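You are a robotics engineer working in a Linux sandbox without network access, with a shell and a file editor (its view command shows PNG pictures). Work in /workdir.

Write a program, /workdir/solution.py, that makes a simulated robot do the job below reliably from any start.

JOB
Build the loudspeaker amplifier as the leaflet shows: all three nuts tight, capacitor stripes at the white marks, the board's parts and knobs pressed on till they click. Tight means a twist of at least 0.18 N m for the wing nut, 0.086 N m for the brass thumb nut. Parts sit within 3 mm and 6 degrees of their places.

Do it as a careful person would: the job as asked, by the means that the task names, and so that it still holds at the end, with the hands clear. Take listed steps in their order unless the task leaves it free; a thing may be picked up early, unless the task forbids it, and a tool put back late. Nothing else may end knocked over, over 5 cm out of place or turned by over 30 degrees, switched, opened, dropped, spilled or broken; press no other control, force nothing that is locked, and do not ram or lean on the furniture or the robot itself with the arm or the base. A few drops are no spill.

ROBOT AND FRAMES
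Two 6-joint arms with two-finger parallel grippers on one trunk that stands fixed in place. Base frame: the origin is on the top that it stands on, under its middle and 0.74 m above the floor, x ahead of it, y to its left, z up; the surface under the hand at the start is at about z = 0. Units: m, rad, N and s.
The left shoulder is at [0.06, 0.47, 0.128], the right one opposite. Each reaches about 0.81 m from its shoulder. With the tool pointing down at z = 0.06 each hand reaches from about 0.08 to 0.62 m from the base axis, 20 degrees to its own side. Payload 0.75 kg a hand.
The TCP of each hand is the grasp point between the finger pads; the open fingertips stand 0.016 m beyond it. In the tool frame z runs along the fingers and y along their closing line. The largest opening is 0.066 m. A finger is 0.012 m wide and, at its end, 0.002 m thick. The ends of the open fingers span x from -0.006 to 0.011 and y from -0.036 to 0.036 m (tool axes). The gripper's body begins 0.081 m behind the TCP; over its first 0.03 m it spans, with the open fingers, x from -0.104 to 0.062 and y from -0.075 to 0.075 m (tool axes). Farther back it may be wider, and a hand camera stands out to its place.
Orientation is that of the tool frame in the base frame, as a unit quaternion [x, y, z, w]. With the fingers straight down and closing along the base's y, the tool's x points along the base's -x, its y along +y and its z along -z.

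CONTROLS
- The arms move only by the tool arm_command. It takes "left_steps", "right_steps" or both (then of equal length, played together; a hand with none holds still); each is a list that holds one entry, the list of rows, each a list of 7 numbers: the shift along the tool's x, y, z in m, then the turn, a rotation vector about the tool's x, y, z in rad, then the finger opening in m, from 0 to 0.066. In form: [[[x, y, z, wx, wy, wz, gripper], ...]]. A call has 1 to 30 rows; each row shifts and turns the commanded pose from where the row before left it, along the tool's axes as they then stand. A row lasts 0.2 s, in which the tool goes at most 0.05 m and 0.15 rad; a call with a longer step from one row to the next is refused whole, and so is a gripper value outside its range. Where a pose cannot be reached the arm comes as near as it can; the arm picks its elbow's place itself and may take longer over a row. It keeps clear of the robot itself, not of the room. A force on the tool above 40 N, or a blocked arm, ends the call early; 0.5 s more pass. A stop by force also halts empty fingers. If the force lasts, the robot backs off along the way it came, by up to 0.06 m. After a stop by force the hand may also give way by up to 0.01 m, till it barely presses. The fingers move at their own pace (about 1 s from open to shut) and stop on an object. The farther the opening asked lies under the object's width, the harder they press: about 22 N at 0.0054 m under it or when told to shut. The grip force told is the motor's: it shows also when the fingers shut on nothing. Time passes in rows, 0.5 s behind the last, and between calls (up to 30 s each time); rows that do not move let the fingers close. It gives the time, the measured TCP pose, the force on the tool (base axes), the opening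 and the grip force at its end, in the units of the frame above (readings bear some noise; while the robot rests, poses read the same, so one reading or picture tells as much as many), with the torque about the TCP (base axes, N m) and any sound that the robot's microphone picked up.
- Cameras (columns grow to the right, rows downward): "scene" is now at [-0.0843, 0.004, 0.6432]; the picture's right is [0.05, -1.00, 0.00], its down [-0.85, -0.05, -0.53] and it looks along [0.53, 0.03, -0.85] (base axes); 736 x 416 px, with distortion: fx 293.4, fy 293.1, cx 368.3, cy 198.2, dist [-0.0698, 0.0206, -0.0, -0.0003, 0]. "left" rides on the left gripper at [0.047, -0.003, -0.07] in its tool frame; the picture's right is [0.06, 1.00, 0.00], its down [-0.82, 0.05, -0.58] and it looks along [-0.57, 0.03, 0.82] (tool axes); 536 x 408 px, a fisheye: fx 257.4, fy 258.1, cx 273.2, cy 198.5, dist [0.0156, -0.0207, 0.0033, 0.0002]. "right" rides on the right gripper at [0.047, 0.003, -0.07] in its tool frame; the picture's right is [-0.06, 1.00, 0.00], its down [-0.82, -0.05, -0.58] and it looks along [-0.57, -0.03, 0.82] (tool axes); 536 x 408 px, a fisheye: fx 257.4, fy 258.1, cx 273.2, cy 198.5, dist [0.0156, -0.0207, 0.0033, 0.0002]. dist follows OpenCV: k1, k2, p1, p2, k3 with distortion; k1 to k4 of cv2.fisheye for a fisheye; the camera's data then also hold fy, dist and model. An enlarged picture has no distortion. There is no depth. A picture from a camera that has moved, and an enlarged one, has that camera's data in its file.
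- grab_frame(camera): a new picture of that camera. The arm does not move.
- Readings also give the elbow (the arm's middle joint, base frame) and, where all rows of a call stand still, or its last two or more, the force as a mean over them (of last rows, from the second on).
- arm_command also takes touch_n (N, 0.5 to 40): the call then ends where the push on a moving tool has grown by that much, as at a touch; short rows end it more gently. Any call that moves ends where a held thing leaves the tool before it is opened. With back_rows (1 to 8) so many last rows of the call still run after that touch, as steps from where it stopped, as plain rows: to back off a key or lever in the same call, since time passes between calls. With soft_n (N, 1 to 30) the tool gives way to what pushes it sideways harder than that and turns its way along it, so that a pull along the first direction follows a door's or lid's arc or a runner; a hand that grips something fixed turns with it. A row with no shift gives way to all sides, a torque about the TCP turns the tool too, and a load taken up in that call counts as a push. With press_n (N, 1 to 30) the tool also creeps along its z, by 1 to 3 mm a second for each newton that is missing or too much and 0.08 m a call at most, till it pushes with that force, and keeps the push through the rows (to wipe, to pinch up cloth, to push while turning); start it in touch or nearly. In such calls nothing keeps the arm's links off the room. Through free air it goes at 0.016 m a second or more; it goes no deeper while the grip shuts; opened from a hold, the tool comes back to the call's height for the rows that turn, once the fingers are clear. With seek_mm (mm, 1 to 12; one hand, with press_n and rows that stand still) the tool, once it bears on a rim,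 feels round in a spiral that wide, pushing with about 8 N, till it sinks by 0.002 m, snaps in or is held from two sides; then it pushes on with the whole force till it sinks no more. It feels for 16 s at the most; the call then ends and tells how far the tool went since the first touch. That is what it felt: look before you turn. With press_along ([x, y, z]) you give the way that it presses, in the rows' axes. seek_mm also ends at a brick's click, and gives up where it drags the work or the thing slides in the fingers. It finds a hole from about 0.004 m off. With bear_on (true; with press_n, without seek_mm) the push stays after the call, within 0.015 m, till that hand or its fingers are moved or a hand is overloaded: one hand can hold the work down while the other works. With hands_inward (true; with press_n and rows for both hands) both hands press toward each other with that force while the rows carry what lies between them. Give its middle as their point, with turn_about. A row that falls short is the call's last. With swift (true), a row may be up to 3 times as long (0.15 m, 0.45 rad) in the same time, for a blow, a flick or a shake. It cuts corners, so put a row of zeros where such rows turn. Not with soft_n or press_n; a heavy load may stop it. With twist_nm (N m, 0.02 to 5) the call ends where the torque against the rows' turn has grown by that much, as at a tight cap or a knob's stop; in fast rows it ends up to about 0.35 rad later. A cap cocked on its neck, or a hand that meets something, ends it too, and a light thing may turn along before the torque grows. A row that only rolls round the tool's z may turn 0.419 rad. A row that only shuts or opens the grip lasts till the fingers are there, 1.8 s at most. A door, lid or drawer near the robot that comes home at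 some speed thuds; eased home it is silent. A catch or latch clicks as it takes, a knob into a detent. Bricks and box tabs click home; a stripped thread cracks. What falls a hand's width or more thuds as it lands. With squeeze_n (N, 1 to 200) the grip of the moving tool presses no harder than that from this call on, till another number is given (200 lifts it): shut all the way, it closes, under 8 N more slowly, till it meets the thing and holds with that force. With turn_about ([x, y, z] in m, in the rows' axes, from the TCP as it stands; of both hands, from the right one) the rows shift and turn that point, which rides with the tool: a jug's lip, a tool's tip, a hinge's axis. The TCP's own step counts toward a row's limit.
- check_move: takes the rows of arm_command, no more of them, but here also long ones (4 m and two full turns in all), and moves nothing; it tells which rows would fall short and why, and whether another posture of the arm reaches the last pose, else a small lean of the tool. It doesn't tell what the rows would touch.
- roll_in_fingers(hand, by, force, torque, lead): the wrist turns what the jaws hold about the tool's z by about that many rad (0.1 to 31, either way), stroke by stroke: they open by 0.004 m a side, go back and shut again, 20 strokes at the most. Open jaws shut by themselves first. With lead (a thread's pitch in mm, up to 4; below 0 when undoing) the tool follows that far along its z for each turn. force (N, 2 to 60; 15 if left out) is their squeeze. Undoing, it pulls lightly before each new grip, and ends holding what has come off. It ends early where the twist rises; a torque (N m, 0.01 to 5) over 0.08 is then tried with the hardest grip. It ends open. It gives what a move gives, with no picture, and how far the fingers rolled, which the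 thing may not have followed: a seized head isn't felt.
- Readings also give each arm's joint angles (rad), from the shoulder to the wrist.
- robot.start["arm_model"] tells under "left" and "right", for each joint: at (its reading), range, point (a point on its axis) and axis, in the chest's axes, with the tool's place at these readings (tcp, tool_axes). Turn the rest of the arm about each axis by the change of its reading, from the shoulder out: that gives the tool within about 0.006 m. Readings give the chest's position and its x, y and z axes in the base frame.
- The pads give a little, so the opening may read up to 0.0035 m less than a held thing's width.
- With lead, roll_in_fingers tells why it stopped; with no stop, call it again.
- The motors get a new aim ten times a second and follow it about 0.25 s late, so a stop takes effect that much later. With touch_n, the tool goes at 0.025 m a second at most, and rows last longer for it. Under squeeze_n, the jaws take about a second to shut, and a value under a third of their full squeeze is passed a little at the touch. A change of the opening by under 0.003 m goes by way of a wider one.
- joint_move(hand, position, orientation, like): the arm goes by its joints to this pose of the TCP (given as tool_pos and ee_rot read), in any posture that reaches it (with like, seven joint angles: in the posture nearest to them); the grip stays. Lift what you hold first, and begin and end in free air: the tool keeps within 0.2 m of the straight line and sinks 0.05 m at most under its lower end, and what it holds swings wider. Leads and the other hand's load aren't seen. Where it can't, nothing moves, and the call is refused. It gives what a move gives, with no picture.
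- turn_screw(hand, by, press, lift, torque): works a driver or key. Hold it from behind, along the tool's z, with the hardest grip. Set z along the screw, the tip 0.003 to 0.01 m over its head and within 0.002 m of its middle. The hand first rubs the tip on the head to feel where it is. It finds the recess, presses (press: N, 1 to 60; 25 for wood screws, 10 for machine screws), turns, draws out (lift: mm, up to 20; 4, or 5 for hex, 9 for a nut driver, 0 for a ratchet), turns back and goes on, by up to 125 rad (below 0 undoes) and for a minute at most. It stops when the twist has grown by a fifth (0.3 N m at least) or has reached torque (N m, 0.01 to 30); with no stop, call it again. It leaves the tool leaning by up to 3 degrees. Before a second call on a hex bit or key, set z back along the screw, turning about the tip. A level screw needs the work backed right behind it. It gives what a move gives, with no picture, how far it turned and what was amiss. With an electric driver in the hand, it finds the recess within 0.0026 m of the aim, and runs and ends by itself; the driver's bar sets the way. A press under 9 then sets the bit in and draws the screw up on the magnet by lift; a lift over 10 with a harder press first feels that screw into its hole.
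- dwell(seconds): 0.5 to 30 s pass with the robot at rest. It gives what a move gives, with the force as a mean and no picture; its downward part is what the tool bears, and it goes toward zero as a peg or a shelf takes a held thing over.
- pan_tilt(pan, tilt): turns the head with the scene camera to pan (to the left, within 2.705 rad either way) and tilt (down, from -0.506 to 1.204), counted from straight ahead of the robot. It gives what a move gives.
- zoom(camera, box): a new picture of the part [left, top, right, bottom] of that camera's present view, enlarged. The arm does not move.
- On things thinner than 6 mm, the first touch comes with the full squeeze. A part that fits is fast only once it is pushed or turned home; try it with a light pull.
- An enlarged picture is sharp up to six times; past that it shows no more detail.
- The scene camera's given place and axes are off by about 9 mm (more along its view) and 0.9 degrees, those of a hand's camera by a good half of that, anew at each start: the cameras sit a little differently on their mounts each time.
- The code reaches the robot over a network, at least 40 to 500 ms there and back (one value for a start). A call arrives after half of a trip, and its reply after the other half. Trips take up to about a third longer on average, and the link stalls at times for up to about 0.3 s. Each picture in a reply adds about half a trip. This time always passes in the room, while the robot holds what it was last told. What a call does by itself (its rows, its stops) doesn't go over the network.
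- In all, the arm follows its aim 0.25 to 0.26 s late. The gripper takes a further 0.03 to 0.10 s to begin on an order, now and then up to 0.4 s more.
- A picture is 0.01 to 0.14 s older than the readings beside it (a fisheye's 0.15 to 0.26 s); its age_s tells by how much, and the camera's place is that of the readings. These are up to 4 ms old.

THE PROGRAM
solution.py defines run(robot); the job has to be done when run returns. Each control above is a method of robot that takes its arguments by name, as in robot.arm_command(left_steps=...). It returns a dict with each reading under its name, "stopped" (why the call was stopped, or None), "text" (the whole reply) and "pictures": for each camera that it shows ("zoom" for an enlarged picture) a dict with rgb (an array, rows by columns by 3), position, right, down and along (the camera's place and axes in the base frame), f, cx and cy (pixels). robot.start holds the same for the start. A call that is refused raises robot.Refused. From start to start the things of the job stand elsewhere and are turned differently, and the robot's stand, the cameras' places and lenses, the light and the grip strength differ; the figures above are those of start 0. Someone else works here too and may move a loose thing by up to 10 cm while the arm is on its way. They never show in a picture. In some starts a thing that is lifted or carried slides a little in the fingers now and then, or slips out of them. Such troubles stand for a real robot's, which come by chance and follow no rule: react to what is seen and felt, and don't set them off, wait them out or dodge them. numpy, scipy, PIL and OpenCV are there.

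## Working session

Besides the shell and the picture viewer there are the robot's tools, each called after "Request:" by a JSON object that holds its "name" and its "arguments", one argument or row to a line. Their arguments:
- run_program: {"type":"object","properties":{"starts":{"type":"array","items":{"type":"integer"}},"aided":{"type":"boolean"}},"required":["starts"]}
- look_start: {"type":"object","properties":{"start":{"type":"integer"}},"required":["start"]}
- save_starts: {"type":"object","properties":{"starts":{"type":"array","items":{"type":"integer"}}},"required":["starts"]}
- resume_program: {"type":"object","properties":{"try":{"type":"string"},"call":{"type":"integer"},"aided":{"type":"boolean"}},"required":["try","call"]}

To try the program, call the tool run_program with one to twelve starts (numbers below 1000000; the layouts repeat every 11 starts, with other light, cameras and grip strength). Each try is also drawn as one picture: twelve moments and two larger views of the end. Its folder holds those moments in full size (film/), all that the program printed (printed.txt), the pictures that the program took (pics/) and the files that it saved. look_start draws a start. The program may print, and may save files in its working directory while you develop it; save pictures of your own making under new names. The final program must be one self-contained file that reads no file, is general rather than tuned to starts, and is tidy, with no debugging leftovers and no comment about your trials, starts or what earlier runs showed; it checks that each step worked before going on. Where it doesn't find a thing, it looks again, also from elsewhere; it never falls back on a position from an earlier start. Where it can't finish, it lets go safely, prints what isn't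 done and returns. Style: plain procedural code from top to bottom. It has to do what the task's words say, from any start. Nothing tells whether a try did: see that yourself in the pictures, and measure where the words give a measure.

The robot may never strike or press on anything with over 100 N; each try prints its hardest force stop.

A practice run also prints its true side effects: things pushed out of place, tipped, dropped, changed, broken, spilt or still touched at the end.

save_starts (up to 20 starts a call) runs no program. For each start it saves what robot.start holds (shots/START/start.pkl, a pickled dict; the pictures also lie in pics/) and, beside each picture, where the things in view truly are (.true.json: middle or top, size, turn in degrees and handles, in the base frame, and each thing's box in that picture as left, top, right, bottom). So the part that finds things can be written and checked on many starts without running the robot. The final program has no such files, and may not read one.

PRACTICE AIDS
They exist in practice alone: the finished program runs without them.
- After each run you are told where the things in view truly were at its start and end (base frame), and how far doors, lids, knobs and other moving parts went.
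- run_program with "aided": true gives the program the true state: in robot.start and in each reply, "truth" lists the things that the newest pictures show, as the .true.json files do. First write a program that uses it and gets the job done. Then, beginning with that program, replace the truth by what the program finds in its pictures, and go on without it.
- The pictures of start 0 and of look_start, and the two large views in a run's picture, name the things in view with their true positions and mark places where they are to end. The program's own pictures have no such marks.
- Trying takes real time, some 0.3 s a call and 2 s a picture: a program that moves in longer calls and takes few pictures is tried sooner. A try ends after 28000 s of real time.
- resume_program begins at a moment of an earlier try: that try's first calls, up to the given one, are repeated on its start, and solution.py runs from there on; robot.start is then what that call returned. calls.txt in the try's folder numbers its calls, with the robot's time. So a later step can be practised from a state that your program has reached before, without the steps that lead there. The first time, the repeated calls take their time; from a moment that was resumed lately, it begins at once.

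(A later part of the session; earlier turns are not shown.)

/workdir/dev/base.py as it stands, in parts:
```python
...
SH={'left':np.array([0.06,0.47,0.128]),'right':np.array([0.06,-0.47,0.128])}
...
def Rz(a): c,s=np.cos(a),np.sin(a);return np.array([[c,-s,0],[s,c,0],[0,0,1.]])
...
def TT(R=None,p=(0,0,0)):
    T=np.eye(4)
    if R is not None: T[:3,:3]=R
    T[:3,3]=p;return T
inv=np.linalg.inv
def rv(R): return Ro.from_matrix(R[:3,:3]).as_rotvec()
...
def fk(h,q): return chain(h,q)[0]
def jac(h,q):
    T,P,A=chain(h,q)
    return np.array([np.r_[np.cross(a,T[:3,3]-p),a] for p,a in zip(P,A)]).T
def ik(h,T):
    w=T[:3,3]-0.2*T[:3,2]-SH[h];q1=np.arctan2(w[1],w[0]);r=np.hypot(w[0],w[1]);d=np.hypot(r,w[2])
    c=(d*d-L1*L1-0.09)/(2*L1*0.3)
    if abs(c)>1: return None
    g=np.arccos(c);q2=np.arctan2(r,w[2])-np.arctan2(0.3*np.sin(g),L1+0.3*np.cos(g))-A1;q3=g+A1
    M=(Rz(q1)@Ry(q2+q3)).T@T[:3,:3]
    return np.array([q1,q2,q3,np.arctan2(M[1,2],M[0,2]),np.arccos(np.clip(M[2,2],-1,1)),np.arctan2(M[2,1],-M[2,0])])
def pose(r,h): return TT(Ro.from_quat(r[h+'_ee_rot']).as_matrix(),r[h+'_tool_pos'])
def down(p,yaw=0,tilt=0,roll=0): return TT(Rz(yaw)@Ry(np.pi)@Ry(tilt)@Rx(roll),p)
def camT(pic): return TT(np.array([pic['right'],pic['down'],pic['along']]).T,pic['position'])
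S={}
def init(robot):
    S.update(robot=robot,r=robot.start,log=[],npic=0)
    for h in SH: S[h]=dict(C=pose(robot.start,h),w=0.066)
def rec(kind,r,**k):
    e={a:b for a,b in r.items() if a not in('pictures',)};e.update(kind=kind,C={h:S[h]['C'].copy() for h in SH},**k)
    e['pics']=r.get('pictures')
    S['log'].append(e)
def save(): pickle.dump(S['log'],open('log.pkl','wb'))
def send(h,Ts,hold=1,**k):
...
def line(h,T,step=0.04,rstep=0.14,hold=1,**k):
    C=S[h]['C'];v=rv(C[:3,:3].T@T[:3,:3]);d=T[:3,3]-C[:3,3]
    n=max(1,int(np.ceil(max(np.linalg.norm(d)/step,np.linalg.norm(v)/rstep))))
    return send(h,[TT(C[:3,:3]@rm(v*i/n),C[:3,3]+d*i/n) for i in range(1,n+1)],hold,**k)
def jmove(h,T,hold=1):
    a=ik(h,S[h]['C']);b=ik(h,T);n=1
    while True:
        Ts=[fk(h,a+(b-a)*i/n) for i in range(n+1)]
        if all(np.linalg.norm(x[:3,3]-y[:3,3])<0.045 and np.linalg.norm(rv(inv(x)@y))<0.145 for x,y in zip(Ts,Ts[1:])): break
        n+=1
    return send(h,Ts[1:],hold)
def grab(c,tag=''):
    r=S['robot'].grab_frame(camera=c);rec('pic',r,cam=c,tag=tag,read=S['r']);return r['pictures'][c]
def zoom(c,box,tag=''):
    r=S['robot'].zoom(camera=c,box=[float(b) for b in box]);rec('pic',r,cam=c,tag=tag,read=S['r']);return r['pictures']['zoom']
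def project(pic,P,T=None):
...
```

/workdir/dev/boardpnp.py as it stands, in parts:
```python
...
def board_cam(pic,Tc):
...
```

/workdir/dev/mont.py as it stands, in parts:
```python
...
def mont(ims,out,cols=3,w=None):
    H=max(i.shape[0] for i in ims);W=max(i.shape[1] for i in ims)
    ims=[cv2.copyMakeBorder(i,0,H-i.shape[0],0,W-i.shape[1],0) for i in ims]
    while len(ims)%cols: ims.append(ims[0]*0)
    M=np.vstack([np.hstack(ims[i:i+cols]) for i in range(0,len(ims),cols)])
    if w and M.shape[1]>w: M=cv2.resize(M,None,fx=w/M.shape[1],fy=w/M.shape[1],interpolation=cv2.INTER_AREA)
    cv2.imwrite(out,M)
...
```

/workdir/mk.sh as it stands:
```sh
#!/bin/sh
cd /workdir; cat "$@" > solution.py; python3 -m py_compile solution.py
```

```bash
cd /workdir
cat > dev/a7.py <<'E'
exec(open('/workdir/dev/base.py').read());exec(open('/workdir/dev/boardpnp.py').read())
K0,D0=pickle.load(open('/workdir/dev/boardref.pkl','rb'))
import matplotlib
E
python3 -c "import matplotlib" 2>&1; cat > dev/a7.py <<'E'
exec(open('/workdir/dev/base.py').read());exec(open('/workdir/dev/boardpnp.py').read())
K0,D0=pickle.load(open('/workdir/dev/boardref.pkl','rb'))
for s,B in ((1,TT(Rz(np.radians(-102)),[0.263,0.37,0.020])),(10,TT(Rz(np.radians(13)),[0.234,0.313,0.020])),(21,TT(Rz(np.radians(13)),[0.234,0.313,0.020]))):
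    L=pickle.load(open(f'/workdir/runs/005_start{s}/log.pkl','rb'));out=[]
    for E in L:
        if E['kind']!='pic':continue
        pic=E['pics']['zoom'];Tc,n,e=board_cam(pic,inv(B)@camT(pic))
        if Tc is None: continue
        W=B@Tc;Cr=camT(pic);T=pose(E['read'],'left');q=ik('left',T)
        if s==10: print('%-5s n%2d'%(E['tag'],n),'dp',((W-Cr)[:3,3]*1000).round(1),'dr',np.degrees(rv(W@inv(Cr))).round(2),'q',q.round(2))
        out.append((W,Cr,T,q,n))
    pickle.dump((B,out),open(f'/workdir/dev/cal_{s}.pkl','wb'))
L=pickle.load(open(f'/workdir/runs/005_start10/log.pkl','rb'))
for h in SH:
    E=[e for e in L if e.get('tag')=='id' and e['hand']==h]
    c=np.array([ik(h,e['C'][h]) for e in E]);q=np.array([ik(h,pose(e,h)) for e in E])
    tau=np.array([jac(h,a).T@np.r_[e[h+'_mean force'] if h+'_mean force' in e else e[h+'_ft_force'],e[h+'_wrist_torque']] for a,e in zip(q,E)])
    print(h,q[0].round(2))
    if h=='left':
      for i in range(1,22): print(' dc',((c[i]-c[i-1])*1000).round(0).astype(int),'dq',((q[i]-q[i-1])*1000).round(0).astype(int),'lag',((c[i]-q[i])*1000).round(1))
    for j in range(6):
        p=np.polyfit((c-q)[:,j],tau[:,j],1);print('  j',j,'kp',p.round(2),'res',np.std(np.polyval(p,(c-q)[:,j])-tau[:,j]).round(2),'lag range',((c-q)[:,j].min()*1000).round(1),((c-q)[:,j].max()*1000).round(1))
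E
python3 dev/a7.py
```

```text
Traceback (most recent call last):
  File "<string>", line 1, in <module>
    import matplotlib
ModuleNotFoundError: No module named 'matplotlib'
b0    n12 dp [-3.6 -7.6 -0.8] dr [-0.02 -0.88 -0.72] q [-0.82 -0.23  2.16 -0.02  1.22 -2.68]
c0+1  n11 dp [-3.5 -7.7 -0.9] dr [-0.   -0.85 -0.7 ] q [-0.81 -0.24  2.18 -0.02  1.23 -2.66]
c0-1  n12 dp [-3.4 -7.8 -0.6] dr [-0.01 -0.87 -0.69] q [-0.81 -0.26  2.17 -0.03  1.22 -2.67]
b1    n11 dp [ 3.4  3.  -0.9] dr [-0.26 -0.71 -0.72] q [-0.63 -0.31  2.21 -0.    1.27  1.4 ]
c1+1  n11 dp [ 3.2  3.  -1.1] dr [-0.28 -0.71 -0.72] q [-0.62 -0.31  2.22  0.    1.28  1.4 ]
c1-1  n11 dp [ 3.   3.  -0.6] dr [-0.25 -0.75 -0.72] q [-0.62 -0.32  2.21 -0.    1.27  1.4 ]
b2    n10 dp [ 3.3 -4.5 -0.5] dr [ 0.02 -0.69 -0.76] q [-0.78 -0.26  2.26  0.02  1.14  2.41]
c2+1  n10 dp [ 3.4 -4.7 -0.9] dr [ 0.01 -0.65 -0.77] q [-0.8  -0.25  2.27  0.03  1.14  2.39]
c2-1  n10 dp [ 3.2 -4.6 -0.4] dr [ 0.01 -0.71 -0.76] q [-0.79 -0.27  2.26  0.02  1.14  2.4 ]
b3    n11 dp [-8.1 -4.3 -1.5] dr [-0.04 -1.07 -0.74] q [-0.77 -0.28  2.29  0.    1.12 -1.86]
c3+1  n11 dp [-8.1 -4.3 -1.5] dr [-0.03 -1.06 -0.76] q [-0.77 -0.27  2.3   0.    1.11 -1.85]
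c3-1  n11 dp [-8.  -4.2 -1.2] dr [-0.11 -1.08 -0.7 ] q [-0.78 -0.29  2.28 -0.    1.11 -1.86]
b4    n10 dp [ 3.2 -4.1 -0.2] dr [-0.21 -0.74 -0.74] q [-0.65 -0.23  2.24  0.01  1.18  2.62]
b5    n10 dp [-7.9 -4.6 -1.8] dr [ 0.   -1.03 -0.66] q [-0.84 -0.32  2.27 -0.03  1.14 -1.9 ]
b6    n11 dp [ 3.   2.9 -0.5] dr [-0.2  -0.69 -0.79] q [-0.67 -0.4   2.28  0.05  1.23  1.29]
b7    n 9 dp [-9.2 -0.  -1.6] dr [-0.34 -1.02 -0.75] q [-0.8  -0.37  2.31  0.02  1.21 -1.22]
b8    n10 dp [-8.2 -4.7 -1.7] dr [-0.23 -0.9  -0.72] q [-0.99 -0.32  2.25  0.04  1.22 -2.04]
b9    n 7 dp [-4.6 -6.9 -1. ] dr [ 0.06 -0.9  -0.65] q [-0.77 -0.25  2.23 -0.02  1.12 -2.42]
b10   n11 dp [ 4.6 -0.3 -0.4] dr [-0.15 -0.82 -0.62] q [-0.59 -0.33  2.31 -0.08  1.13  2.08]
b11   n11 dp [ 4.4  1.4 -1. ] dr [-0.23 -0.69 -0.68] q [-0.61 -0.33  2.3  -0.03  1.22  1.75]
b12   n11 dp [-9.4 -2.1 -2.1] dr [-0.04 -1.08 -0.7 ] q [-0.86 -0.39  2.31 -0.03  1.22 -1.42]
b13   n12 dp [ 3.4 -5.1 -0.2] dr [-0.01 -0.65 -0.66] q [-0.64 -0.23  2.16 -0.02  1.21  2.72]
left [-1.04  0.43  1.32 -0.    1.39 -0.14]
 dc [-2 -4  4 -6 -1  5] dq [ 0  1 -2 -1  3  1] lag [ -1.4   5.4   6.9  -5.4 -11.6  -0.8]
 dc [ 5  2 12 10 11 -4] dq [ 2  0  2  2 10 -4] lag [  1.5   7.9  17.    2.3 -10.2  -1.2]
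 dc [-1  3  1  4 -2 -2] dq [ 1  2  3  5 -1  2] lag [ -0.4   9.7  15.1   0.7 -11.   -5.2]
 dc [ 0  4  2 -3 -2  0] dq [ 0  2  3 -1 -3  0] lag [-0.3 11.4 14.1 -1.6 -9.9 -5. ]
 dc [12 -4 24 17 -1 12] dq [10  0 19 13  1  6] lag [  1.4   7.9  18.2   2.1 -11.5   1.3]
 dc [-7  0 -9 -5  1 -3] dq [ 0  2 -2 -4  2  5] lag [ -5.9   5.9  11.2   0.5 -12.3  -6.8]
 dc [-13   2  -9  -3   7   2] dq [-20   0   0   0   1  -2] lag [ 1.4  8.1  2.7 -2.2 -5.5 -2. ]
 dc [-4 16 -1 -8  6 -5] dq [-1  6  2 -4  1 -3] lag [-2.  17.6 -0.5 -5.8 -0.7 -3.8]
 dc [ 0 -7 -6  2 -5 -3] dq [-2  3 -3 -1  5 -8] lag [ -0.6   7.9  -2.7  -2.8 -10.7   1.4]
 dc [ -2  -5  -5 -10 -10  -8] dq [ 1  0 -4 -4 -8 -1] lag [ -2.9   2.8  -3.2  -9.1 -12.1  -5.8]
 dc [-17 -11   4  16  13 -21] dq [-18  -1   1   4   1 -23] lag [-2.4 -7.4 -0.1  2.9  0.4 -3.6]
 dc [ 4 -2 -5 -4 -3  5] dq [-1  1 -8  3  9 -2] lag [  2.9 -10.3   2.1  -3.9 -11.2   3.4]
 dc [11 -3 -1 11  2  9] dq [16 -2  1  5  2 13] lag [ -1.6 -10.5   0.4   2.2 -11.4  -0.6]
 dc [-16  13   9 -21  -5   4] dq [-17   0   0 -14  -2   1] lag [ -0.1   2.    9.3  -4.9 -14.2   2.7]
 dc [ 7 -4 -4  2 -1  3] dq [ 2  1 -1  0  0  2] lag [  5.2  -2.4   5.8  -3.3 -15.4   4.1]
 dc [ 7  8 -9 -1  0 -2] dq [10 -1  0 -1 -5  1] lag [  2.5   6.   -3.1  -3.6 -10.1   0.7]
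 dc [ -6   2   3 -20   7   5] dq [ -3   0  -2 -16   9   5] lag [ -0.6   8.2   2.1  -7.2 -12.    1.6]
 dc [ 6 -5  0  6 -4 -4] dq [ 1  0 -2  0  2 -3] lag [  4.2   2.8   4.3  -1.3 -18.2   0.8]
 dc [ 8 -3  0  2 -6  4] dq [ 6  1 -1  3 -8 -1] lag [  6.1  -0.3   4.9  -2.7 -16.5   5.1]
 dc [  3 -24   1  -9   7 -12] dq [ 6 -9  1 -2  4 -7] lag [  3.3 -15.    5.   -9.4 -13.5   0.3]
 dc [ 2 -1  4  4  0  5] dq [ 2  0 -3  0  3  0] lag [  2.8 -15.7  11.3  -5.9 -16.6   6.1]
  j 0 kp [-19.52   0.03] res 0.11 lag range -5.9 6.1
  j 1 kp [-102.67    0.47] res 1.07 lag range -15.7 17.6
  j 2 kp [-251.78    1.81] res 1.28 lag range -3.2 18.2
  j 3 kp [-24.22  -0.07] res 0.09 lag range -9.8 2.9
  j 4 kp [-15.4   -0.01] res 1.18 lag range -18.2 0.4
  j 5 kp [-1.51  0.  ] res 0.02 lag range -6.8 6.1
right [ 0.74 -0.05  1.99  0.01  1.19 -0.16]
  j 0 kp [-21.1  -0. ] res 0.12 lag range -5.5 7.7
  j 1 kp [-79.62  -0.16] res 0.55 lag range -12.7 8.0
  j 2 kp [-265.68   -0.07] res 1.19 lag range -4.6 11.0
  j 3 kp [-14.38  -0.06] res 0.09 lag range -9.7 3.3
  j 4 kp [-88.7   -0.41] res 0.79 lag range -7.9 6.7
  j 5 kp [-0.37 -0.  ] res 0.04 lag range -3.9 7.2
```

```bash
cd /workdir; cat > dev/e4.py <<'E'
def run(robot):
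    init(robot);h='right'
    line('left',down([0.33,0.35,0.2],-0.4))
    T=down([0.3,-0.05,0.12],0.9);jmove(h,T,hold=3);q0=ik(h,T)
    def dw(t):
        r=robot.dwell(seconds=t);S['r']=r;rec('dwell',r,hand=h)
    dw(1);dw(1);dw(3)
    for sg in (1,-1,1,-1):
        send(h,[fk(h,q0+sg*0.015)],hold=0);S['log'][-1]['tag']='step'
        dw(0.5);dw(0.5);dw(2)
        send(h,[],hold=1);send(h,[],hold=1)
    for sg in (1,-1,1,-1):
        a=ik(h,S[h]['C']);b=q0+sg*0.02
        send(h,[fk(h,a+(b-a)*i/10) for i in range(1,11)],hold=3);S['log'][-1]['tag']='ramp'
    for k in range(6):
        send(h,[fk(h,q0+(-1)**(i//2+k)*np.array([0.004,0.016,0.012,0.006,0.008,0.006])*(1-i/16)) for i in range(16)]+[T],hold=2);S['log'][-1]['tag']='dither'
    save()
E
./mk.sh dev/base.py dev/e4.py
```

```text
(no output)
```

Request:
{"name": "run_program", "arguments": {
  "starts": [10]
}}

```text
start 10: the program ran to its end; ended at 82 s after 39 calls; force stops 0; side effects: none; picture: runs/006_start10/film.png
truly, at the start (base frame, m): amplifier chassis middle [0.298, 0.057, 0.028], turned -74.0 degrees; rubber pad middle [0.429, 0.387, 0.022], turned -88.0 degrees; ring transformer middle [0.561, 0.357, 0.015], turned 85.0 degrees; clamp disc middle [0.432, 0.291, 0.022], turned -88.0 degrees; green amplifier board middle [0.234, 0.313, 0.029], turned 13.0 degrees; white spacer middle [0.469, 0.066, 0.006], turned 12.0 degrees; white spacer middle [0.3, -0.31, 0.006], turned 63.0 degrees; white spacer middle [0.478, -0.087, 0.006], turned -156.0 degrees; white spacer middle [0.5, -0.27, 0.006], turned 140.0 degrees; wing nut middle [0.19, -0.297, 0.009], turned 127.0 degrees; brass thumb nut middle [0.08, -0.01, 0.007], turned -119.0 degrees; blue filter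 capacitor middle [0.41, -0.143, 0.026], turned -90.0 degrees; brass thumb nut middle [0.212, -0.164, 0.021], turned -61.0 degrees; blue filter capacitor middle [0.41, -0.195, 0.026], turned -90.0 degrees; black heat sink middle [0.144, -0.063, 0.007], turned -6.0 degrees; red tone card middle [0.365, -0.156, 0.025], turned -90.0 degrees
truly, at the end (base frame, m): amplifier chassis middle [0.298, 0.057, 0.028], turned -74.0 degrees; rubber pad middle [0.429, 0.387, 0.022], turned -88.0 degrees; ring transformer middle [0.561, 0.357, 0.015], turned 85.0 degrees; clamp disc middle [0.432, 0.291, 0.022], turned -88.0 degrees; green amplifier board middle [0.234, 0.313, 0.029], turned 13.0 degrees; white spacer middle [0.469, 0.066, 0.006], turned 12.0 degrees; white spacer middle [0.3, -0.31, 0.006], turned 63.0 degrees; white spacer middle [0.5, -0.27, 0.006], turned 140.0 degrees; wing nut middle [0.19, -0.297, 0.009], turned 127.0 degrees; brass thumb nut middle [0.08, -0.01, 0.007], turned -119.0 degrees; blue filter capacitor middle [0.41, -0.143, 0.026], turned -90.0 degrees; brass thumb nut middle [0.212, -0.164, 0.021], turned -61.0 degrees; blue filter capacitor middle [0.41, -0.195, 0.026], turned -90.0 degrees; black heat sink middle [0.144, -0.063, 0.007], turned -6.0 degrees; red tone card middle [0.365, -0.156, 0.025], turned -90.0 degrees; orange blade fuse middle [0.48, -0.169, 0.003], turned -121.0 degrees
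```

```bash
cd /workdir; cat > dev/a8.py <<'E'
exec(open('/workdir/dev/base.py').read())
import glob
L=pickle.load(open(sorted(glob.glob('/workdir/runs/*/log.pkl'))[-1],'rb'));h='right'
for e in L[1:]:
    c=ik(h,e['C'][h]);q=ik(h,pose(e,h));tau=jac(h,q).T@np.r_[e.get(h+'_mean force',e[h+'_ft_force']),e[h+'_wrist_torque']]
    print('%5.1f %-6s'%(e['time'],e.get('tag',e['kind'])),' '.join('%5.1f'%x for x in (c-q)*1000),'|',' '.join('%5.2f'%x for x in tau),'|',' '.join('%4.1f'%x for x in (pose(e,h)-e['C'][h])[:3,3]*1000))
E
python3 dev/a8.py
```

```text
  4.7 move     0.8 -11.4  26.5  -0.6 -19.5  -1.3 | -0.05  1.02  3.80  0.09  2.47 -0.00 |  1.5  2.1  2.3
  6.4 dwell    0.8 -12.1  28.3  -0.6 -20.6  -1.4 | -0.12  1.15  3.76  0.04  2.37  0.05 |  1.6  2.3  2.5
  8.1 dwell    0.8 -12.6  29.4  -0.6 -21.2  -1.3 | -0.07  1.08  3.49  0.07  2.23  0.01 |  1.7  2.4  2.6
 11.7 dwell    0.4 -13.2  31.4  -0.6 -22.7  -1.8 | -0.01  0.83  2.85  0.02  1.85  0.01 |  1.6  2.7  2.9
 12.6 step     2.4  -6.5  30.7   3.0 -10.0   4.8 | -0.03 -1.45 -1.25 -0.09 -0.45 -0.03 |  4.3  4.2  5.8
 13.8 dwell    2.0 -11.4  33.2   1.6 -16.4   4.5 | -0.07 -0.98  0.03 -0.14  0.37  0.00 |  3.5  3.8  4.2
 15.0 dwell    1.9 -11.1  31.6   1.6 -15.2   4.4 | -0.07 -0.73  0.22 -0.10  0.40 -0.00 |  3.4  3.7  3.9
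 17.6 dwell    2.0 -11.0  30.2   1.6 -13.8   4.5 |  0.04 -0.75  0.26 -0.05  0.47 -0.01 |  3.4  3.6  3.5
 18.5 move     1.9 -10.6  29.1   1.6 -13.2   4.4 | -0.12 -0.53  0.47 -0.13  0.54 -0.02 |  3.3  3.5  3.4
 19.4 move     1.9 -10.7  28.7   1.6 -12.6   4.5 |  0.14 -0.71  0.31  0.01  0.51 -0.03 |  3.3  3.5  3.2
 20.2 step    -0.0 -39.1  21.4  -0.4 -20.1  -1.9 | -0.53  2.80  1.45 -0.07  0.01  0.06 |  0.5  1.0 -12.8
 21.4 dwell    0.3 -38.4  23.7   0.1 -18.6   0.2 | -0.01  2.53  0.93  0.13 -0.34  0.04 |  1.2  1.6 -11.8
 22.6 dwell    0.0 -37.9  24.6   1.3 -18.3  -0.2 | -0.06  2.31  0.61  0.09 -0.49  0.05 |  1.4  1.8 -11.3
 25.3 dwell    0.1 -35.2  23.7   1.8 -15.7  -0.2 |  0.01  1.86 -0.10  0.12 -0.87  0.02 |  1.7  2.0 -10.2
 26.1 move     0.2 -35.6  25.3   1.8 -17.0  -0.1 |  0.21  1.46 -0.54  0.13 -1.06  0.01 |  1.8  2.1 -9.9
 27.0 move    -0.0 -36.9  28.5   1.8 -18.9  -0.3 |  0.03  1.32 -0.64  0.08 -1.10  0.04 |  1.9  2.5 -9.6
 27.9 step    -0.3 -15.2  45.4   6.2 -18.2  -1.2 |  0.10 -1.89 -1.48 -0.04 -0.39 -0.01 |  4.6  6.2  5.9
 29.1 dwell   -0.6 -15.1  41.2   4.9 -15.7  -3.1 | -0.00 -1.89 -1.38 -0.08 -0.27 -0.02 |  4.0  5.9  4.7
 30.2 dwell   -0.7 -14.9  39.4   4.9 -14.2  -3.2 |  0.08 -1.56 -1.18 -0.08 -0.27 -0.04 |  3.9  5.8  4.3
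 32.9 dwell   -0.0 -17.2  41.4   4.3 -18.3  -0.6 | -0.01 -1.37 -0.88 -0.10 -0.08 -0.04 |  3.9  5.4  3.8
 33.8 move     0.1 -17.0  40.4   4.3 -17.5  -0.5 |  0.15 -1.31 -0.77 -0.00 -0.06 -0.02 |  3.9  5.3  3.6
 34.6 move    -0.0 -16.6  39.1   4.3 -16.6  -0.6 |  0.13 -1.12 -0.63 -0.05 -0.01 -0.05 |  3.8  5.2  3.4
 35.6 step     0.9 -40.9  23.2  -1.5 -14.5  -3.4 |  0.23  2.37  0.66  0.20 -0.48  0.04 |  1.5  2.2 -13.2
 36.8 dwell    0.9 -42.2  26.6   3.0 -17.2  -4.1 | -0.10  2.64  1.03  0.05 -0.32  0.01 |  2.4  2.0 -12.8
 38.0 dwell    0.6 -39.9  25.7   2.4 -15.9  -4.4 |  0.07  2.33  0.71  0.13 -0.42  0.07 |  2.2  2.2 -11.9
 40.6 dwell    0.4 -37.9  25.5   3.0 -13.1  -4.6 | -0.11  1.95  0.35  0.08 -0.57  0.08 |  2.5  2.6 -11.0
 41.5 move     0.4 -38.5  27.8   3.0 -14.9  -4.6 | -0.21  1.94  0.21  0.01 -0.68  0.06 |  2.6  2.8 -10.6
 42.4 move    -0.1 -37.6  26.5   4.1 -12.9  -5.3 |  0.02  1.72  0.13  0.11 -0.64  0.04 |  2.6  2.9 -10.5
 45.7 ramp     1.3  -0.7   5.0   7.1   3.4   4.0 | -0.06 -1.04 -1.80 -0.07 -1.05  0.00 |  2.7  0.7  1.0
 49.0 ramp    -1.6 -23.6  -1.3   0.1  -5.0  -4.4 |  0.16  2.64  1.32  0.16 -0.39  0.03 | -1.3 -0.7 -12.1
 52.2 ramp     1.3  -4.4  17.6   4.6  -8.9  -2.0 |  0.06 -1.15 -0.17 -0.10  0.28 -0.05 |  2.6  1.6  3.0
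 55.5 ramp    -4.3 -26.2  -3.3   3.7  -2.9 -10.5 | -0.05  2.42  0.50  0.10 -0.63  0.05 | -1.9 -0.4 -13.9
 60.0 dither  -1.5  -9.6  13.0   2.2  -7.3  -1.4 |  0.15 -1.06 -1.75 -0.04 -0.77  0.02 |  0.6  1.6 -0.8
 64.5 dither  -1.3  -9.4  -2.5  -0.7   0.3  -1.6 |  0.09  0.96  0.04 -0.01 -0.58  0.04 | -1.0 -0.2 -5.3
 68.9 dither  -1.6  -8.6   6.3   0.4  -7.7  -1.2 | -0.10  0.91  2.14  0.04  1.36 -0.00 | -0.6  0.3 -2.3
 73.4 dither  -4.2 -12.3   3.6   1.5   0.4  -4.0 |  0.07 -0.32 -2.54  0.08 -2.09  0.06 | -1.1  1.6 -4.9
 77.9 dither  -4.5 -15.8   4.7   0.4   1.2  -2.3 | -0.11 -0.70 -4.05  0.06 -2.81  0.02 | -1.2  2.1 -6.3
 82.4 dither  -1.8 -12.7   5.2   1.5  -8.1   0.3 | -0.15  0.70 -0.10 -0.18 -0.33  0.01 | -0.7 -0.1 -4.6
```

```bash
cd /workdir; cat > dev/e5.py <<'E'
def run(robot):
    init(robot);h='right'
    line('left',down([0.33,0.35,0.2],-0.4))
    T=down([0.3,-0.15,0.12],0.9);jmove(h,T,hold=3);q=ik(h,T)
    for rep in range(2):
      for sg in (1,-1):
        for i in range(30):
            q=q+sg*np.array([0.001,0.002*rep,0.002*rep,0,0,0])
            send(h,[fk(h,q)],hold=0)
    save()
E
./mk.sh dev/base.py dev/e5.py
```

```text
(no output)
```

Request:
{"name": "run_program", "arguments": {
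  "starts": [10]
}}

```text
start 10: the program ran to its end; ended at 110 s after 122 calls; force stops 0; side effects: none; picture: runs/007_start10/film.png
truly, at the start (base frame, m): amplifier chassis middle [0.298, 0.057, 0.028], turned -74.0 degrees; rubber pad middle [0.429, 0.387, 0.022], turned -88.0 degrees; ring transformer middle [0.561, 0.357, 0.015], turned 85.0 degrees; clamp disc middle [0.432, 0.291, 0.022], turned -88.0 degrees; green amplifier board middle [0.234, 0.313, 0.029], turned 13.0 degrees; white spacer middle [0.469, 0.066, 0.006], turned 12.0 degrees; white spacer middle [0.3, -0.31, 0.006], turned 63.0 degrees; white spacer middle [0.478, -0.087, 0.006], turned -156.0 degrees; white spacer middle [0.5, -0.27, 0.006], turned 140.0 degrees; wing nut middle [0.19, -0.297, 0.009], turned 127.0 degrees; brass thumb nut middle [0.08, -0.01, 0.007], turned -119.0 degrees; blue filter capacitor middle [0.41, -0.143, 0.026], turned -90.0 degrees; brass thumb nut middle [0.212, -0.164, 0.021], turned -61.0 degrees; blue filter capacitor middle [0.41, -0.195, 0.026], turned -90.0 degrees; black heat sink middle [0.144, -0.063, 0.007], turned -6.0 degrees; red tone card middle [0.365, -0.156, 0.025], turned -90.0 degrees
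truly, at the end (base frame, m): amplifier chassis middle [0.298, 0.057, 0.028], turned -74.0 degrees; rubber pad middle [0.429, 0.387, 0.022], turned -88.0 degrees; ring transformer middle [0.561, 0.357, 0.015], turned 85.0 degrees; clamp disc middle [0.432, 0.291, 0.022], turned -88.0 degrees; green amplifier board middle [0.234, 0.313, 0.029], turned 13.0 degrees; white spacer middle [0.469, 0.066, 0.006], turned 12.0 degrees; white spacer middle [0.3, -0.31, 0.006], turned 63.0 degrees; white spacer middle [0.478, -0.087, 0.006], turned -156.0 degrees; white spacer middle [0.5, -0.27, 0.006], turned 140.0 degrees; wing nut middle [0.19, -0.297, 0.009], turned 127.0 degrees; brass thumb nut middle [0.08, -0.01, 0.007], turned -119.0 degrees; blue filter capacitor middle [0.41, -0.143, 0.026], turned -90.0 degrees; brass thumb nut middle [0.212, -0.164, 0.021], turned -61.0 degrees; blue filter capacitor middle [0.41, -0.195, 0.026], turned -90.0 degrees; black heat sink middle [0.144, -0.063, 0.007], turned -6.0 degrees; red tone card middle [0.365, -0.156, 0.025], turned -90.0 degrees
```

```bash
cd /workdir; cat > dev/a8.py <<'E'
exec(open('/workdir/dev/base.py').read())
import glob
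L=pickle.load(open(sorted(glob.glob('/workdir/runs/*/log.pkl'))[-1],'rb'));h='right'
c=np.array([ik(h,e['C'][h]) for e in L[1:]]);q=np.array([ik(h,pose(e,h)) for e in L[1:]]);j=np.array([np.delete(e[h+'_joint angles'],2) for e in L[1:]])
W=1500;im=np.full((900,W,3),255,np.uint8)
for k in range(6):
    y0=100+k*150;im[y0]=200
    for g in range(-30,31,10): im[y0-g*(3 if k in(1,2,4) else 10)*0+0,::5]=0
    sc=2.5 if k in(1,2,4) else 2.5
    for arr,col in((c,(0,0,0)),(q,(0,0,255)),(j,(255,0,0))):
        cv2.polylines(im,[np.int32(np.c_[np.arange(len(c))*12,y0+30-(arr[:,k]-c[0,k])*1000*sc])],False,col,1,cv2.LINE_AA)
cv2.imwrite('/workdir/pics/a.png',im)
print(((c-q)[:,0]*1000).round(1))
E
python3 dev/a8.py
```

```text
[ 1.9  3.1  3.   4.1  5.1  2.9  3.7  4.7  5.6  4.1  4.7  0.6  1.   2.2  2.7  1.9  1.1  2.6  3.4  2.4  3.2  2.2  3.1  1.2  2.2  3.   3.4  2.6  2.8  2.7  0.3 -0.9 -1.8
 -2.7 -3.7 -2.9 -3.7 -4.6 -3.9 -5.  -2.8 -3.1 -3.8 -2.8 -4.  -3.6 -2.2  0.1 -0.9 -1.7 -2.7 -1.2  0.  -0.5 -1.3 -1.3 -1.4 -2.3 -3.1 -1.2 -1.1  1.5  2.1  2.6  1.1  0.3
  2.2  1.9  2.8  3.9  2.6  1.3  3.1  3.4  4.1  5.   5.3  0.9  2.3  3.5  2.3  1.8 -0.5 -0.2 -0.5 -0.5  1.  -1.3 -0.8  0.1  0.6  0.3 -0.9 -3.6 -4.7 -5.7 -7.1 -6.6 -5.6
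 -6.2 -5.3 -5.  -4.3 -2.2 -2.8 -2.9 -3.8 -1.6 -1.3 -2.  -3.3 -3.6 -1.2 -1.3 -1.  -2.5 -3.3 -4.6 -3.4 -3.1 -3.1]
```

View /workdir/pics/a.png

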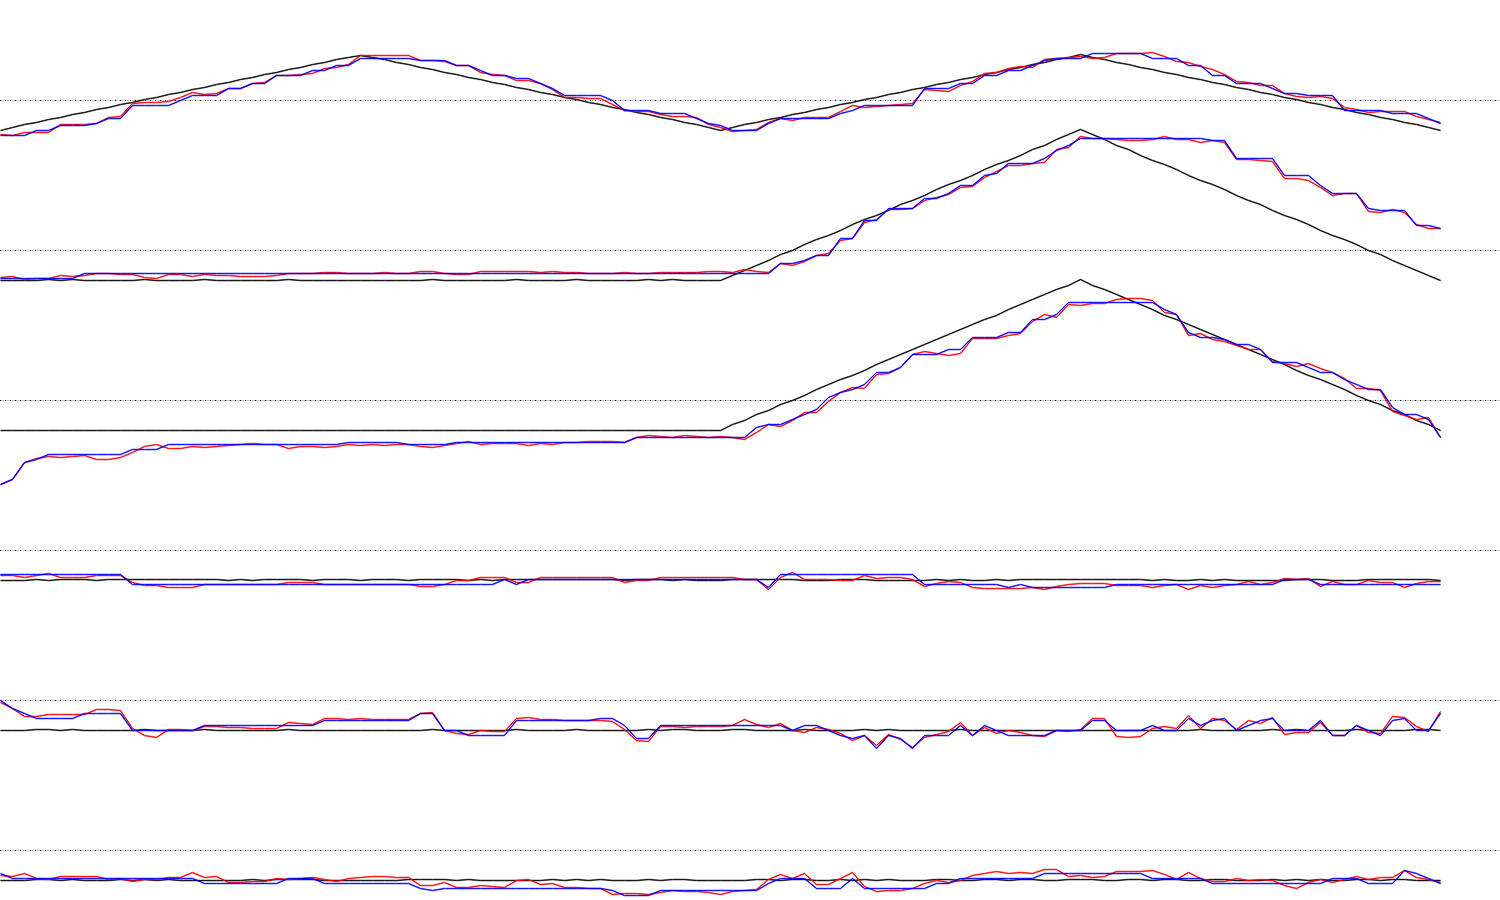

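```bash
cd /workdir; cat > dev/a9.py <<'E'
exec(open('/workdir/dev/base.py').read())
for s in (1,10):
    L=pickle.load(open(f'/workdir/runs/005_start{s}/log.pkl','rb'));prev={}
    for e in L:
        if e['kind']!='move':continue
        h=e['hand'];c=ik(h,e['C'][h]);q=ik(h,pose(e,h))
        if h in prev and len(e['Ts'])>4 and s==10:
            print('%2d'%len(e['Ts']),' '.join('%5.0f'%x for x in (c-prev[h])*1000/len(e['Ts'])),'|',' '.join('%5.1f'%x for x in (c-q)*1000),'|',' '.join('%4.1f'%x for x in (pose(e,h)-e['C'][h])[:3,3]*1000),'|',np.degrees(rv(pose(e,h)@inv(e['C'][h]))).round(1))
        prev[h]=c
E
python3 dev/a9.py
```

```text
16   -25    -2    18    -1   -14  -166 |   7.3  -7.3   9.1   3.2   1.8   8.1 |  0.3 -4.0  0.6 | [-0.3 -0.   0.1]
27     7    -2     1     1     2   151 |   0.9   0.5  -1.6   6.3   8.4   0.1 |  0.1 -1.9 -0.4 | [-0.5 -0.1  0.1]
 9   -18     6     6     3   -15   111 | -10.0   9.7   2.6   7.7   2.1  -5.0 |  1.8 -0.2  3.1 | [-0.9 -0.3  0.5]
30     1    -1     1    -1    -1  -142 |   0.3  -0.3   5.2   2.6  -4.7  -4.3 |  0.2 -0.9  1.3 | [-0.1  0.1 -0.2]
31     4     2    -2     0     2   145 |   0.0  17.3  -5.1   4.6  -3.6   2.6 | -2.1  0.5  3.1 | [-0.5 -0.3  0.3]
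31    -6    -4     1    -1    -1  -146 |  -4.0   3.3   9.6   2.1  -8.7 -11.0 |  1.3 -0.6  3.5 | [-0.2 -0.1 -0.4]
22     8    -3     1     4     4   145 |  -1.1   3.5   9.1   9.0  -5.2   0.6 |  0.3 -2.1  3.3 | [-0.6 -0.   0.3]
17    -8     2     1    -2    -1  -148 |  -8.2  17.6   4.3  -0.2  -3.1  -9.8 |  1.9  0.7  5.2 | [-0.8 -0.7 -0.1]
 5   -38    10   -14     5     3  -164 |  -4.8  19.1 -10.2   3.2  -0.8  -5.8 | -1.3  3.1  1.8 | [-0.5 -0.1  0. ]
 5    44    16    -5   -12   -24   -77 |  -4.6  25.0 -10.5   4.0 -14.8 -10.4 | -3.9  4.5  3.7 | [-0.1  0.1 -0.3]
30     6    -3     3    -2     1   150 |  -3.6   4.0   6.7   8.1  -5.9  -2.8 |  0.6 -1.2  2.9 | [-0.5 -0.   0.2]
21   -12    -3     1    -0    -0  -150 |  -3.6   1.1  12.6   2.9  -8.9  -4.8 |  1.6 -1.4  3.8 | [-0.3 -0.1 -0. ]
28     8     6    -6     0    -0   148 |  -2.6  12.8  -3.5   7.0  -9.8  -5.7 | -2.8  1.3  2.5 | [-0.3  0.2 -0. ]
22    10     1   -12     1    12  -124 |  -3.0   6.2  -0.1   8.3  -6.4  -8.5 | -1.9  0.0  1.8 | [-0.4  0.2 -0.3]
 8   -78    80   -71    -0    -9   -15 |   3.3   7.1   3.1   0.0 -17.4  -3.4 | -2.7  1.5  4.3 | [ 0.4  0.2 -0.4]
 9    72   -71    62     2     7    17 |   4.0  -4.5   5.5   9.4   3.2   4.2 |  0.8 -3.7  0.3 | [-0.6  0.   0.1]
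 7    72    22    39     0   -61   -56 |   2.6   5.6   7.7  -5.1  -1.4  -2.2 |  1.5  1.5  4.0 | [ 0.7 -0.3 -0.4]
```

```bash
cd /workdir
cat > dev/e6.py <<'E'
def run(robot):
    init(robot)
    line('left',down([0.33,0.35,0.2],-0.4))
    def view(h,p,tag,tilt,d=0.135,half=0.03,dyaw=0):
        p=np.array(p);v=p[:2]-SH[h][:2]
        R=down([0,0,0],np.arctan2(v[1],v[0])+dyaw,tilt)[:3,:3]
        cam=p-R@np.array([-0.574,0,0.819])*d;T=TT(R,cam-R@[0.047,0,-0.07])
        if ik(h,T) is None: print('no',tag);return
        C=S[h]['C'].copy();C[2,3]=max(C[2,3],0.1);line(h,C,hold=0)
        U=T.copy();U[2,3]=max(U[2,3],0.1);jmove(h,U,hold=0);line(h,T,hold=2,step=0.02)
        w=257*half/d;zoom(h,[273-w,198-w,273+w,198+w],tag)
    P={'capl':[0.465,-0.152,0.011],'capu':[0.493,-0.21,0.018],'card':[0.365,-0.156,0.025],'knob':[0.32,-0.143,0.022],'nut':[0.275,-0.195,0.021],'wing':[0.275,-0.247,0.023],'spacer':[0.398,-0.182,0.02],'fuse':[0.361,-0.316,0.003],'sink':[0.163,-0.329,0.007]}
    jmove('right',down([0.3,-0.25,0.2],0.7))
    for w in (0.066,0.03,0.012,0.0):
        S['right']['w']=w;send('right',[],hold=6);grab('right','f%g'%w);zoom('right',[273-110,198-110,273+110,198+110],'fz%g'%w)
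    S['right']['w']=0.066
    sc=robot.start['pictures']['scene']
    u,v=project(sc,[0.3,-0.25,0.27])[0];zoom('scene',[u-100,v-70,u+100,v+70],'grip')
    for k,p in P.items():
        if k!='sink': view('right',p,k+'0',0.5,0.14,0.038)
        view('right',p,k+'1',-0.35 if k not in('capl','capu') else -0.1,0.14,0.038)
    view('right',P['sink'],'sink0',0.0,0.14,0.04,1.5)
    jmove('right',down([0.3,-0.35,0.2],0.5))
    for k,p,hf in(('bolt',[0.285,0,0.03],0.045),('stud',[0.36,0.043,0.015],0.03),('trafo',[0.454,0.132,0.015],0.05),('disc',[0.412,0.34,0.022],0.04),('pad',[0.374,0.428,0.022],0.045),('relay',[0.224,0.225,0.03],0.08)):
        view('left',p,k,-0.3 if k!='trafo' else 0,0.15,hf)
    save()
E
./mk.sh dev/base.py dev/e6.py
```

```text
(no output)
```

Request:
{"name": "run_program", "arguments": {
  "starts": [0]
}}

```text
start 0: the program crashed; ended at 23 s after 20 calls; force stops 0; side effects: none; picture: runs/008_start0/film.png
truly, at the start (base frame, m): amplifier chassis middle [0.375, -0.003, 0.028], turned -1.0 degrees; rubber pad middle [0.374, 0.428, 0.022], turned -67.0 degrees; ring transformer middle [0.454, 0.132, 0.015], turned 179.0 degrees; clamp disc middle [0.412, 0.34, 0.022], turned -67.0 degrees; green amplifier board middle [0.224, 0.225, 0.024], turned -133.0 degrees; white spacer middle [0.391, 0.108, 0.006], turned -73.0 degrees; white spacer middle [0.367, -0.101, 0.006], turned 85.0 degrees; white spacer middle [0.398, -0.182, 0.02], turned -150.0 degrees; white spacer middle [0.53, -0.193, 0.006], turned 69.0 degrees; wing nut middle [0.275, -0.247, 0.023], turned -90.0 degrees; brass thumb nut middle [0.278, -0.121, 0.021], turned -94.0 degrees; blue filter capacitor middle [0.465, -0.152, 0.011], turned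 89.0 degrees; brass thumb nut middle [0.275, -0.195, 0.021], turned -90.0 degrees; blue filter capacitor middle [0.493, -0.21, 0.018], turned -150.0 degrees; black heat sink middle [0.163, -0.329, 0.007], turned -100.0 degrees; red tone card middle [0.365, -0.156, 0.025], turned -90.0 degrees
truly, at the end (base frame, m): amplifier chassis middle [0.375, -0.003, 0.028], turned -1.0 degrees; rubber pad middle [0.374, 0.428, 0.022], turned -67.0 degrees; ring transformer middle [0.454, 0.132, 0.015], turned 179.0 degrees; clamp disc middle [0.412, 0.34, 0.022], turned -67.0 degrees; green amplifier board middle [0.224, 0.225, 0.024], turned -133.0 degrees; white spacer middle [0.391, 0.108, 0.006], turned -73.0 degrees; white spacer middle [0.367, -0.101, 0.006], turned 85.0 degrees; white spacer middle [0.398, -0.182, 0.02], turned -150.0 degrees; white spacer middle [0.53, -0.193, 0.006], turned 69.0 degrees; wing nut middle [0.275, -0.247, 0.023], turned -90.0 degrees; brass thumb nut middle [0.278, -0.121, 0.021], turned -94.0 degrees; blue filter capacitor middle [0.465, -0.152, 0.011], turned 89.0 degrees; brass thumb nut middle [0.275, -0.195, 0.021], turned -90.0 degrees; blue filter capacitor middle [0.493, -0.21, 0.018], turned -150.0 degrees; black heat sink middle [0.163, -0.329, 0.007], turned -100.0 degrees; red tone card middle [0.365, -0.156, 0.025], turned -90.0 degrees
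no capl0
Traceback (most recent call last):
  File "solution.py", line 97, in run
    if k!='sink': view('right',p,k+'0',0.5,0.14,0.038)
                  ~~~~^^^^^^^^^^^^^^^^^^^^^^^^^^^^^^^^
  File "solution.py", line 87, in view
    U=T.copy();U[2,3]=max(U[2,3],0.1);jmove(h,U,hold=0);line(h,T,hold=2,step=0.02)
                                      ~~~~~^^^^^^^^^^^^
  File "solution.py", line 59, in jmove
    Ts=[fk(h,a+(b-a)*i/n) for i in range(n+1)]
                ~^~
TypeError: unsupported operand type(s) for -: 'NoneType' and 'float'
```

```bash
cd /workdir; cat > dev/pk.py <<'E'
import sys,glob,pickle,cv2;sys.path.insert(0,'/workdir/dev');from mont import mont
L=pickle.load(open(sorted(glob.glob('/workdir/runs/%s*/log.pkl'%sys.argv[1]))[-1],'rb'))
P={e['tag']:list(e['pics'].values())[0] for e in L if e['kind']=='pic'}
ims=[]
for t in sys.argv[4:]:
    if t in P: im=P[t]['rgb'][:,:,::-1].copy();cv2.putText(im,t,(5,20),0,0.7,(0,255,255),2);ims.append(im)
mont(ims,'/workdir/pics/a.png',int(sys.argv[2]),int(sys.argv[3]))
E
python3 dev/pk.py 008 3 1610 capl0 capl1 capu1 card1 knob1 nut1 wing0 wing1 spacer1; cp pics/a.png pics/b.png;  python3 dev/pk.py 008 3 1610 fuse0 sink0 sink1 bolt stud trafo disc pad relay
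```

```text
Traceback (most recent call last):
  File "/workdir/dev/pk.py", line 2, in <module>
    L=pickle.load(open(sorted(glob.glob('/workdir/runs/%s*/log.pkl'%sys.argv[1]))[-1],'rb'))
                       ~~~~~~~~~~~~~~~~~~~~~~~~~~~~~~~~~~~~~~~~~~~~~~~~~~~~~~~~~~^^^^
IndexError: list index out of range
Traceback (most recent call last):
  File "/workdir/dev/pk.py", line 2, in <module>
    L=pickle.load(open(sorted(glob.glob('/workdir/runs/%s*/log.pkl'%sys.argv[1]))[-1],'rb'))
                       ~~~~~~~~~~~~~~~~~~~~~~~~~~~~~~~~~~~~~~~~~~~~~~~~~~~~~~~~~~^^^^
IndexError: list index out of range
```

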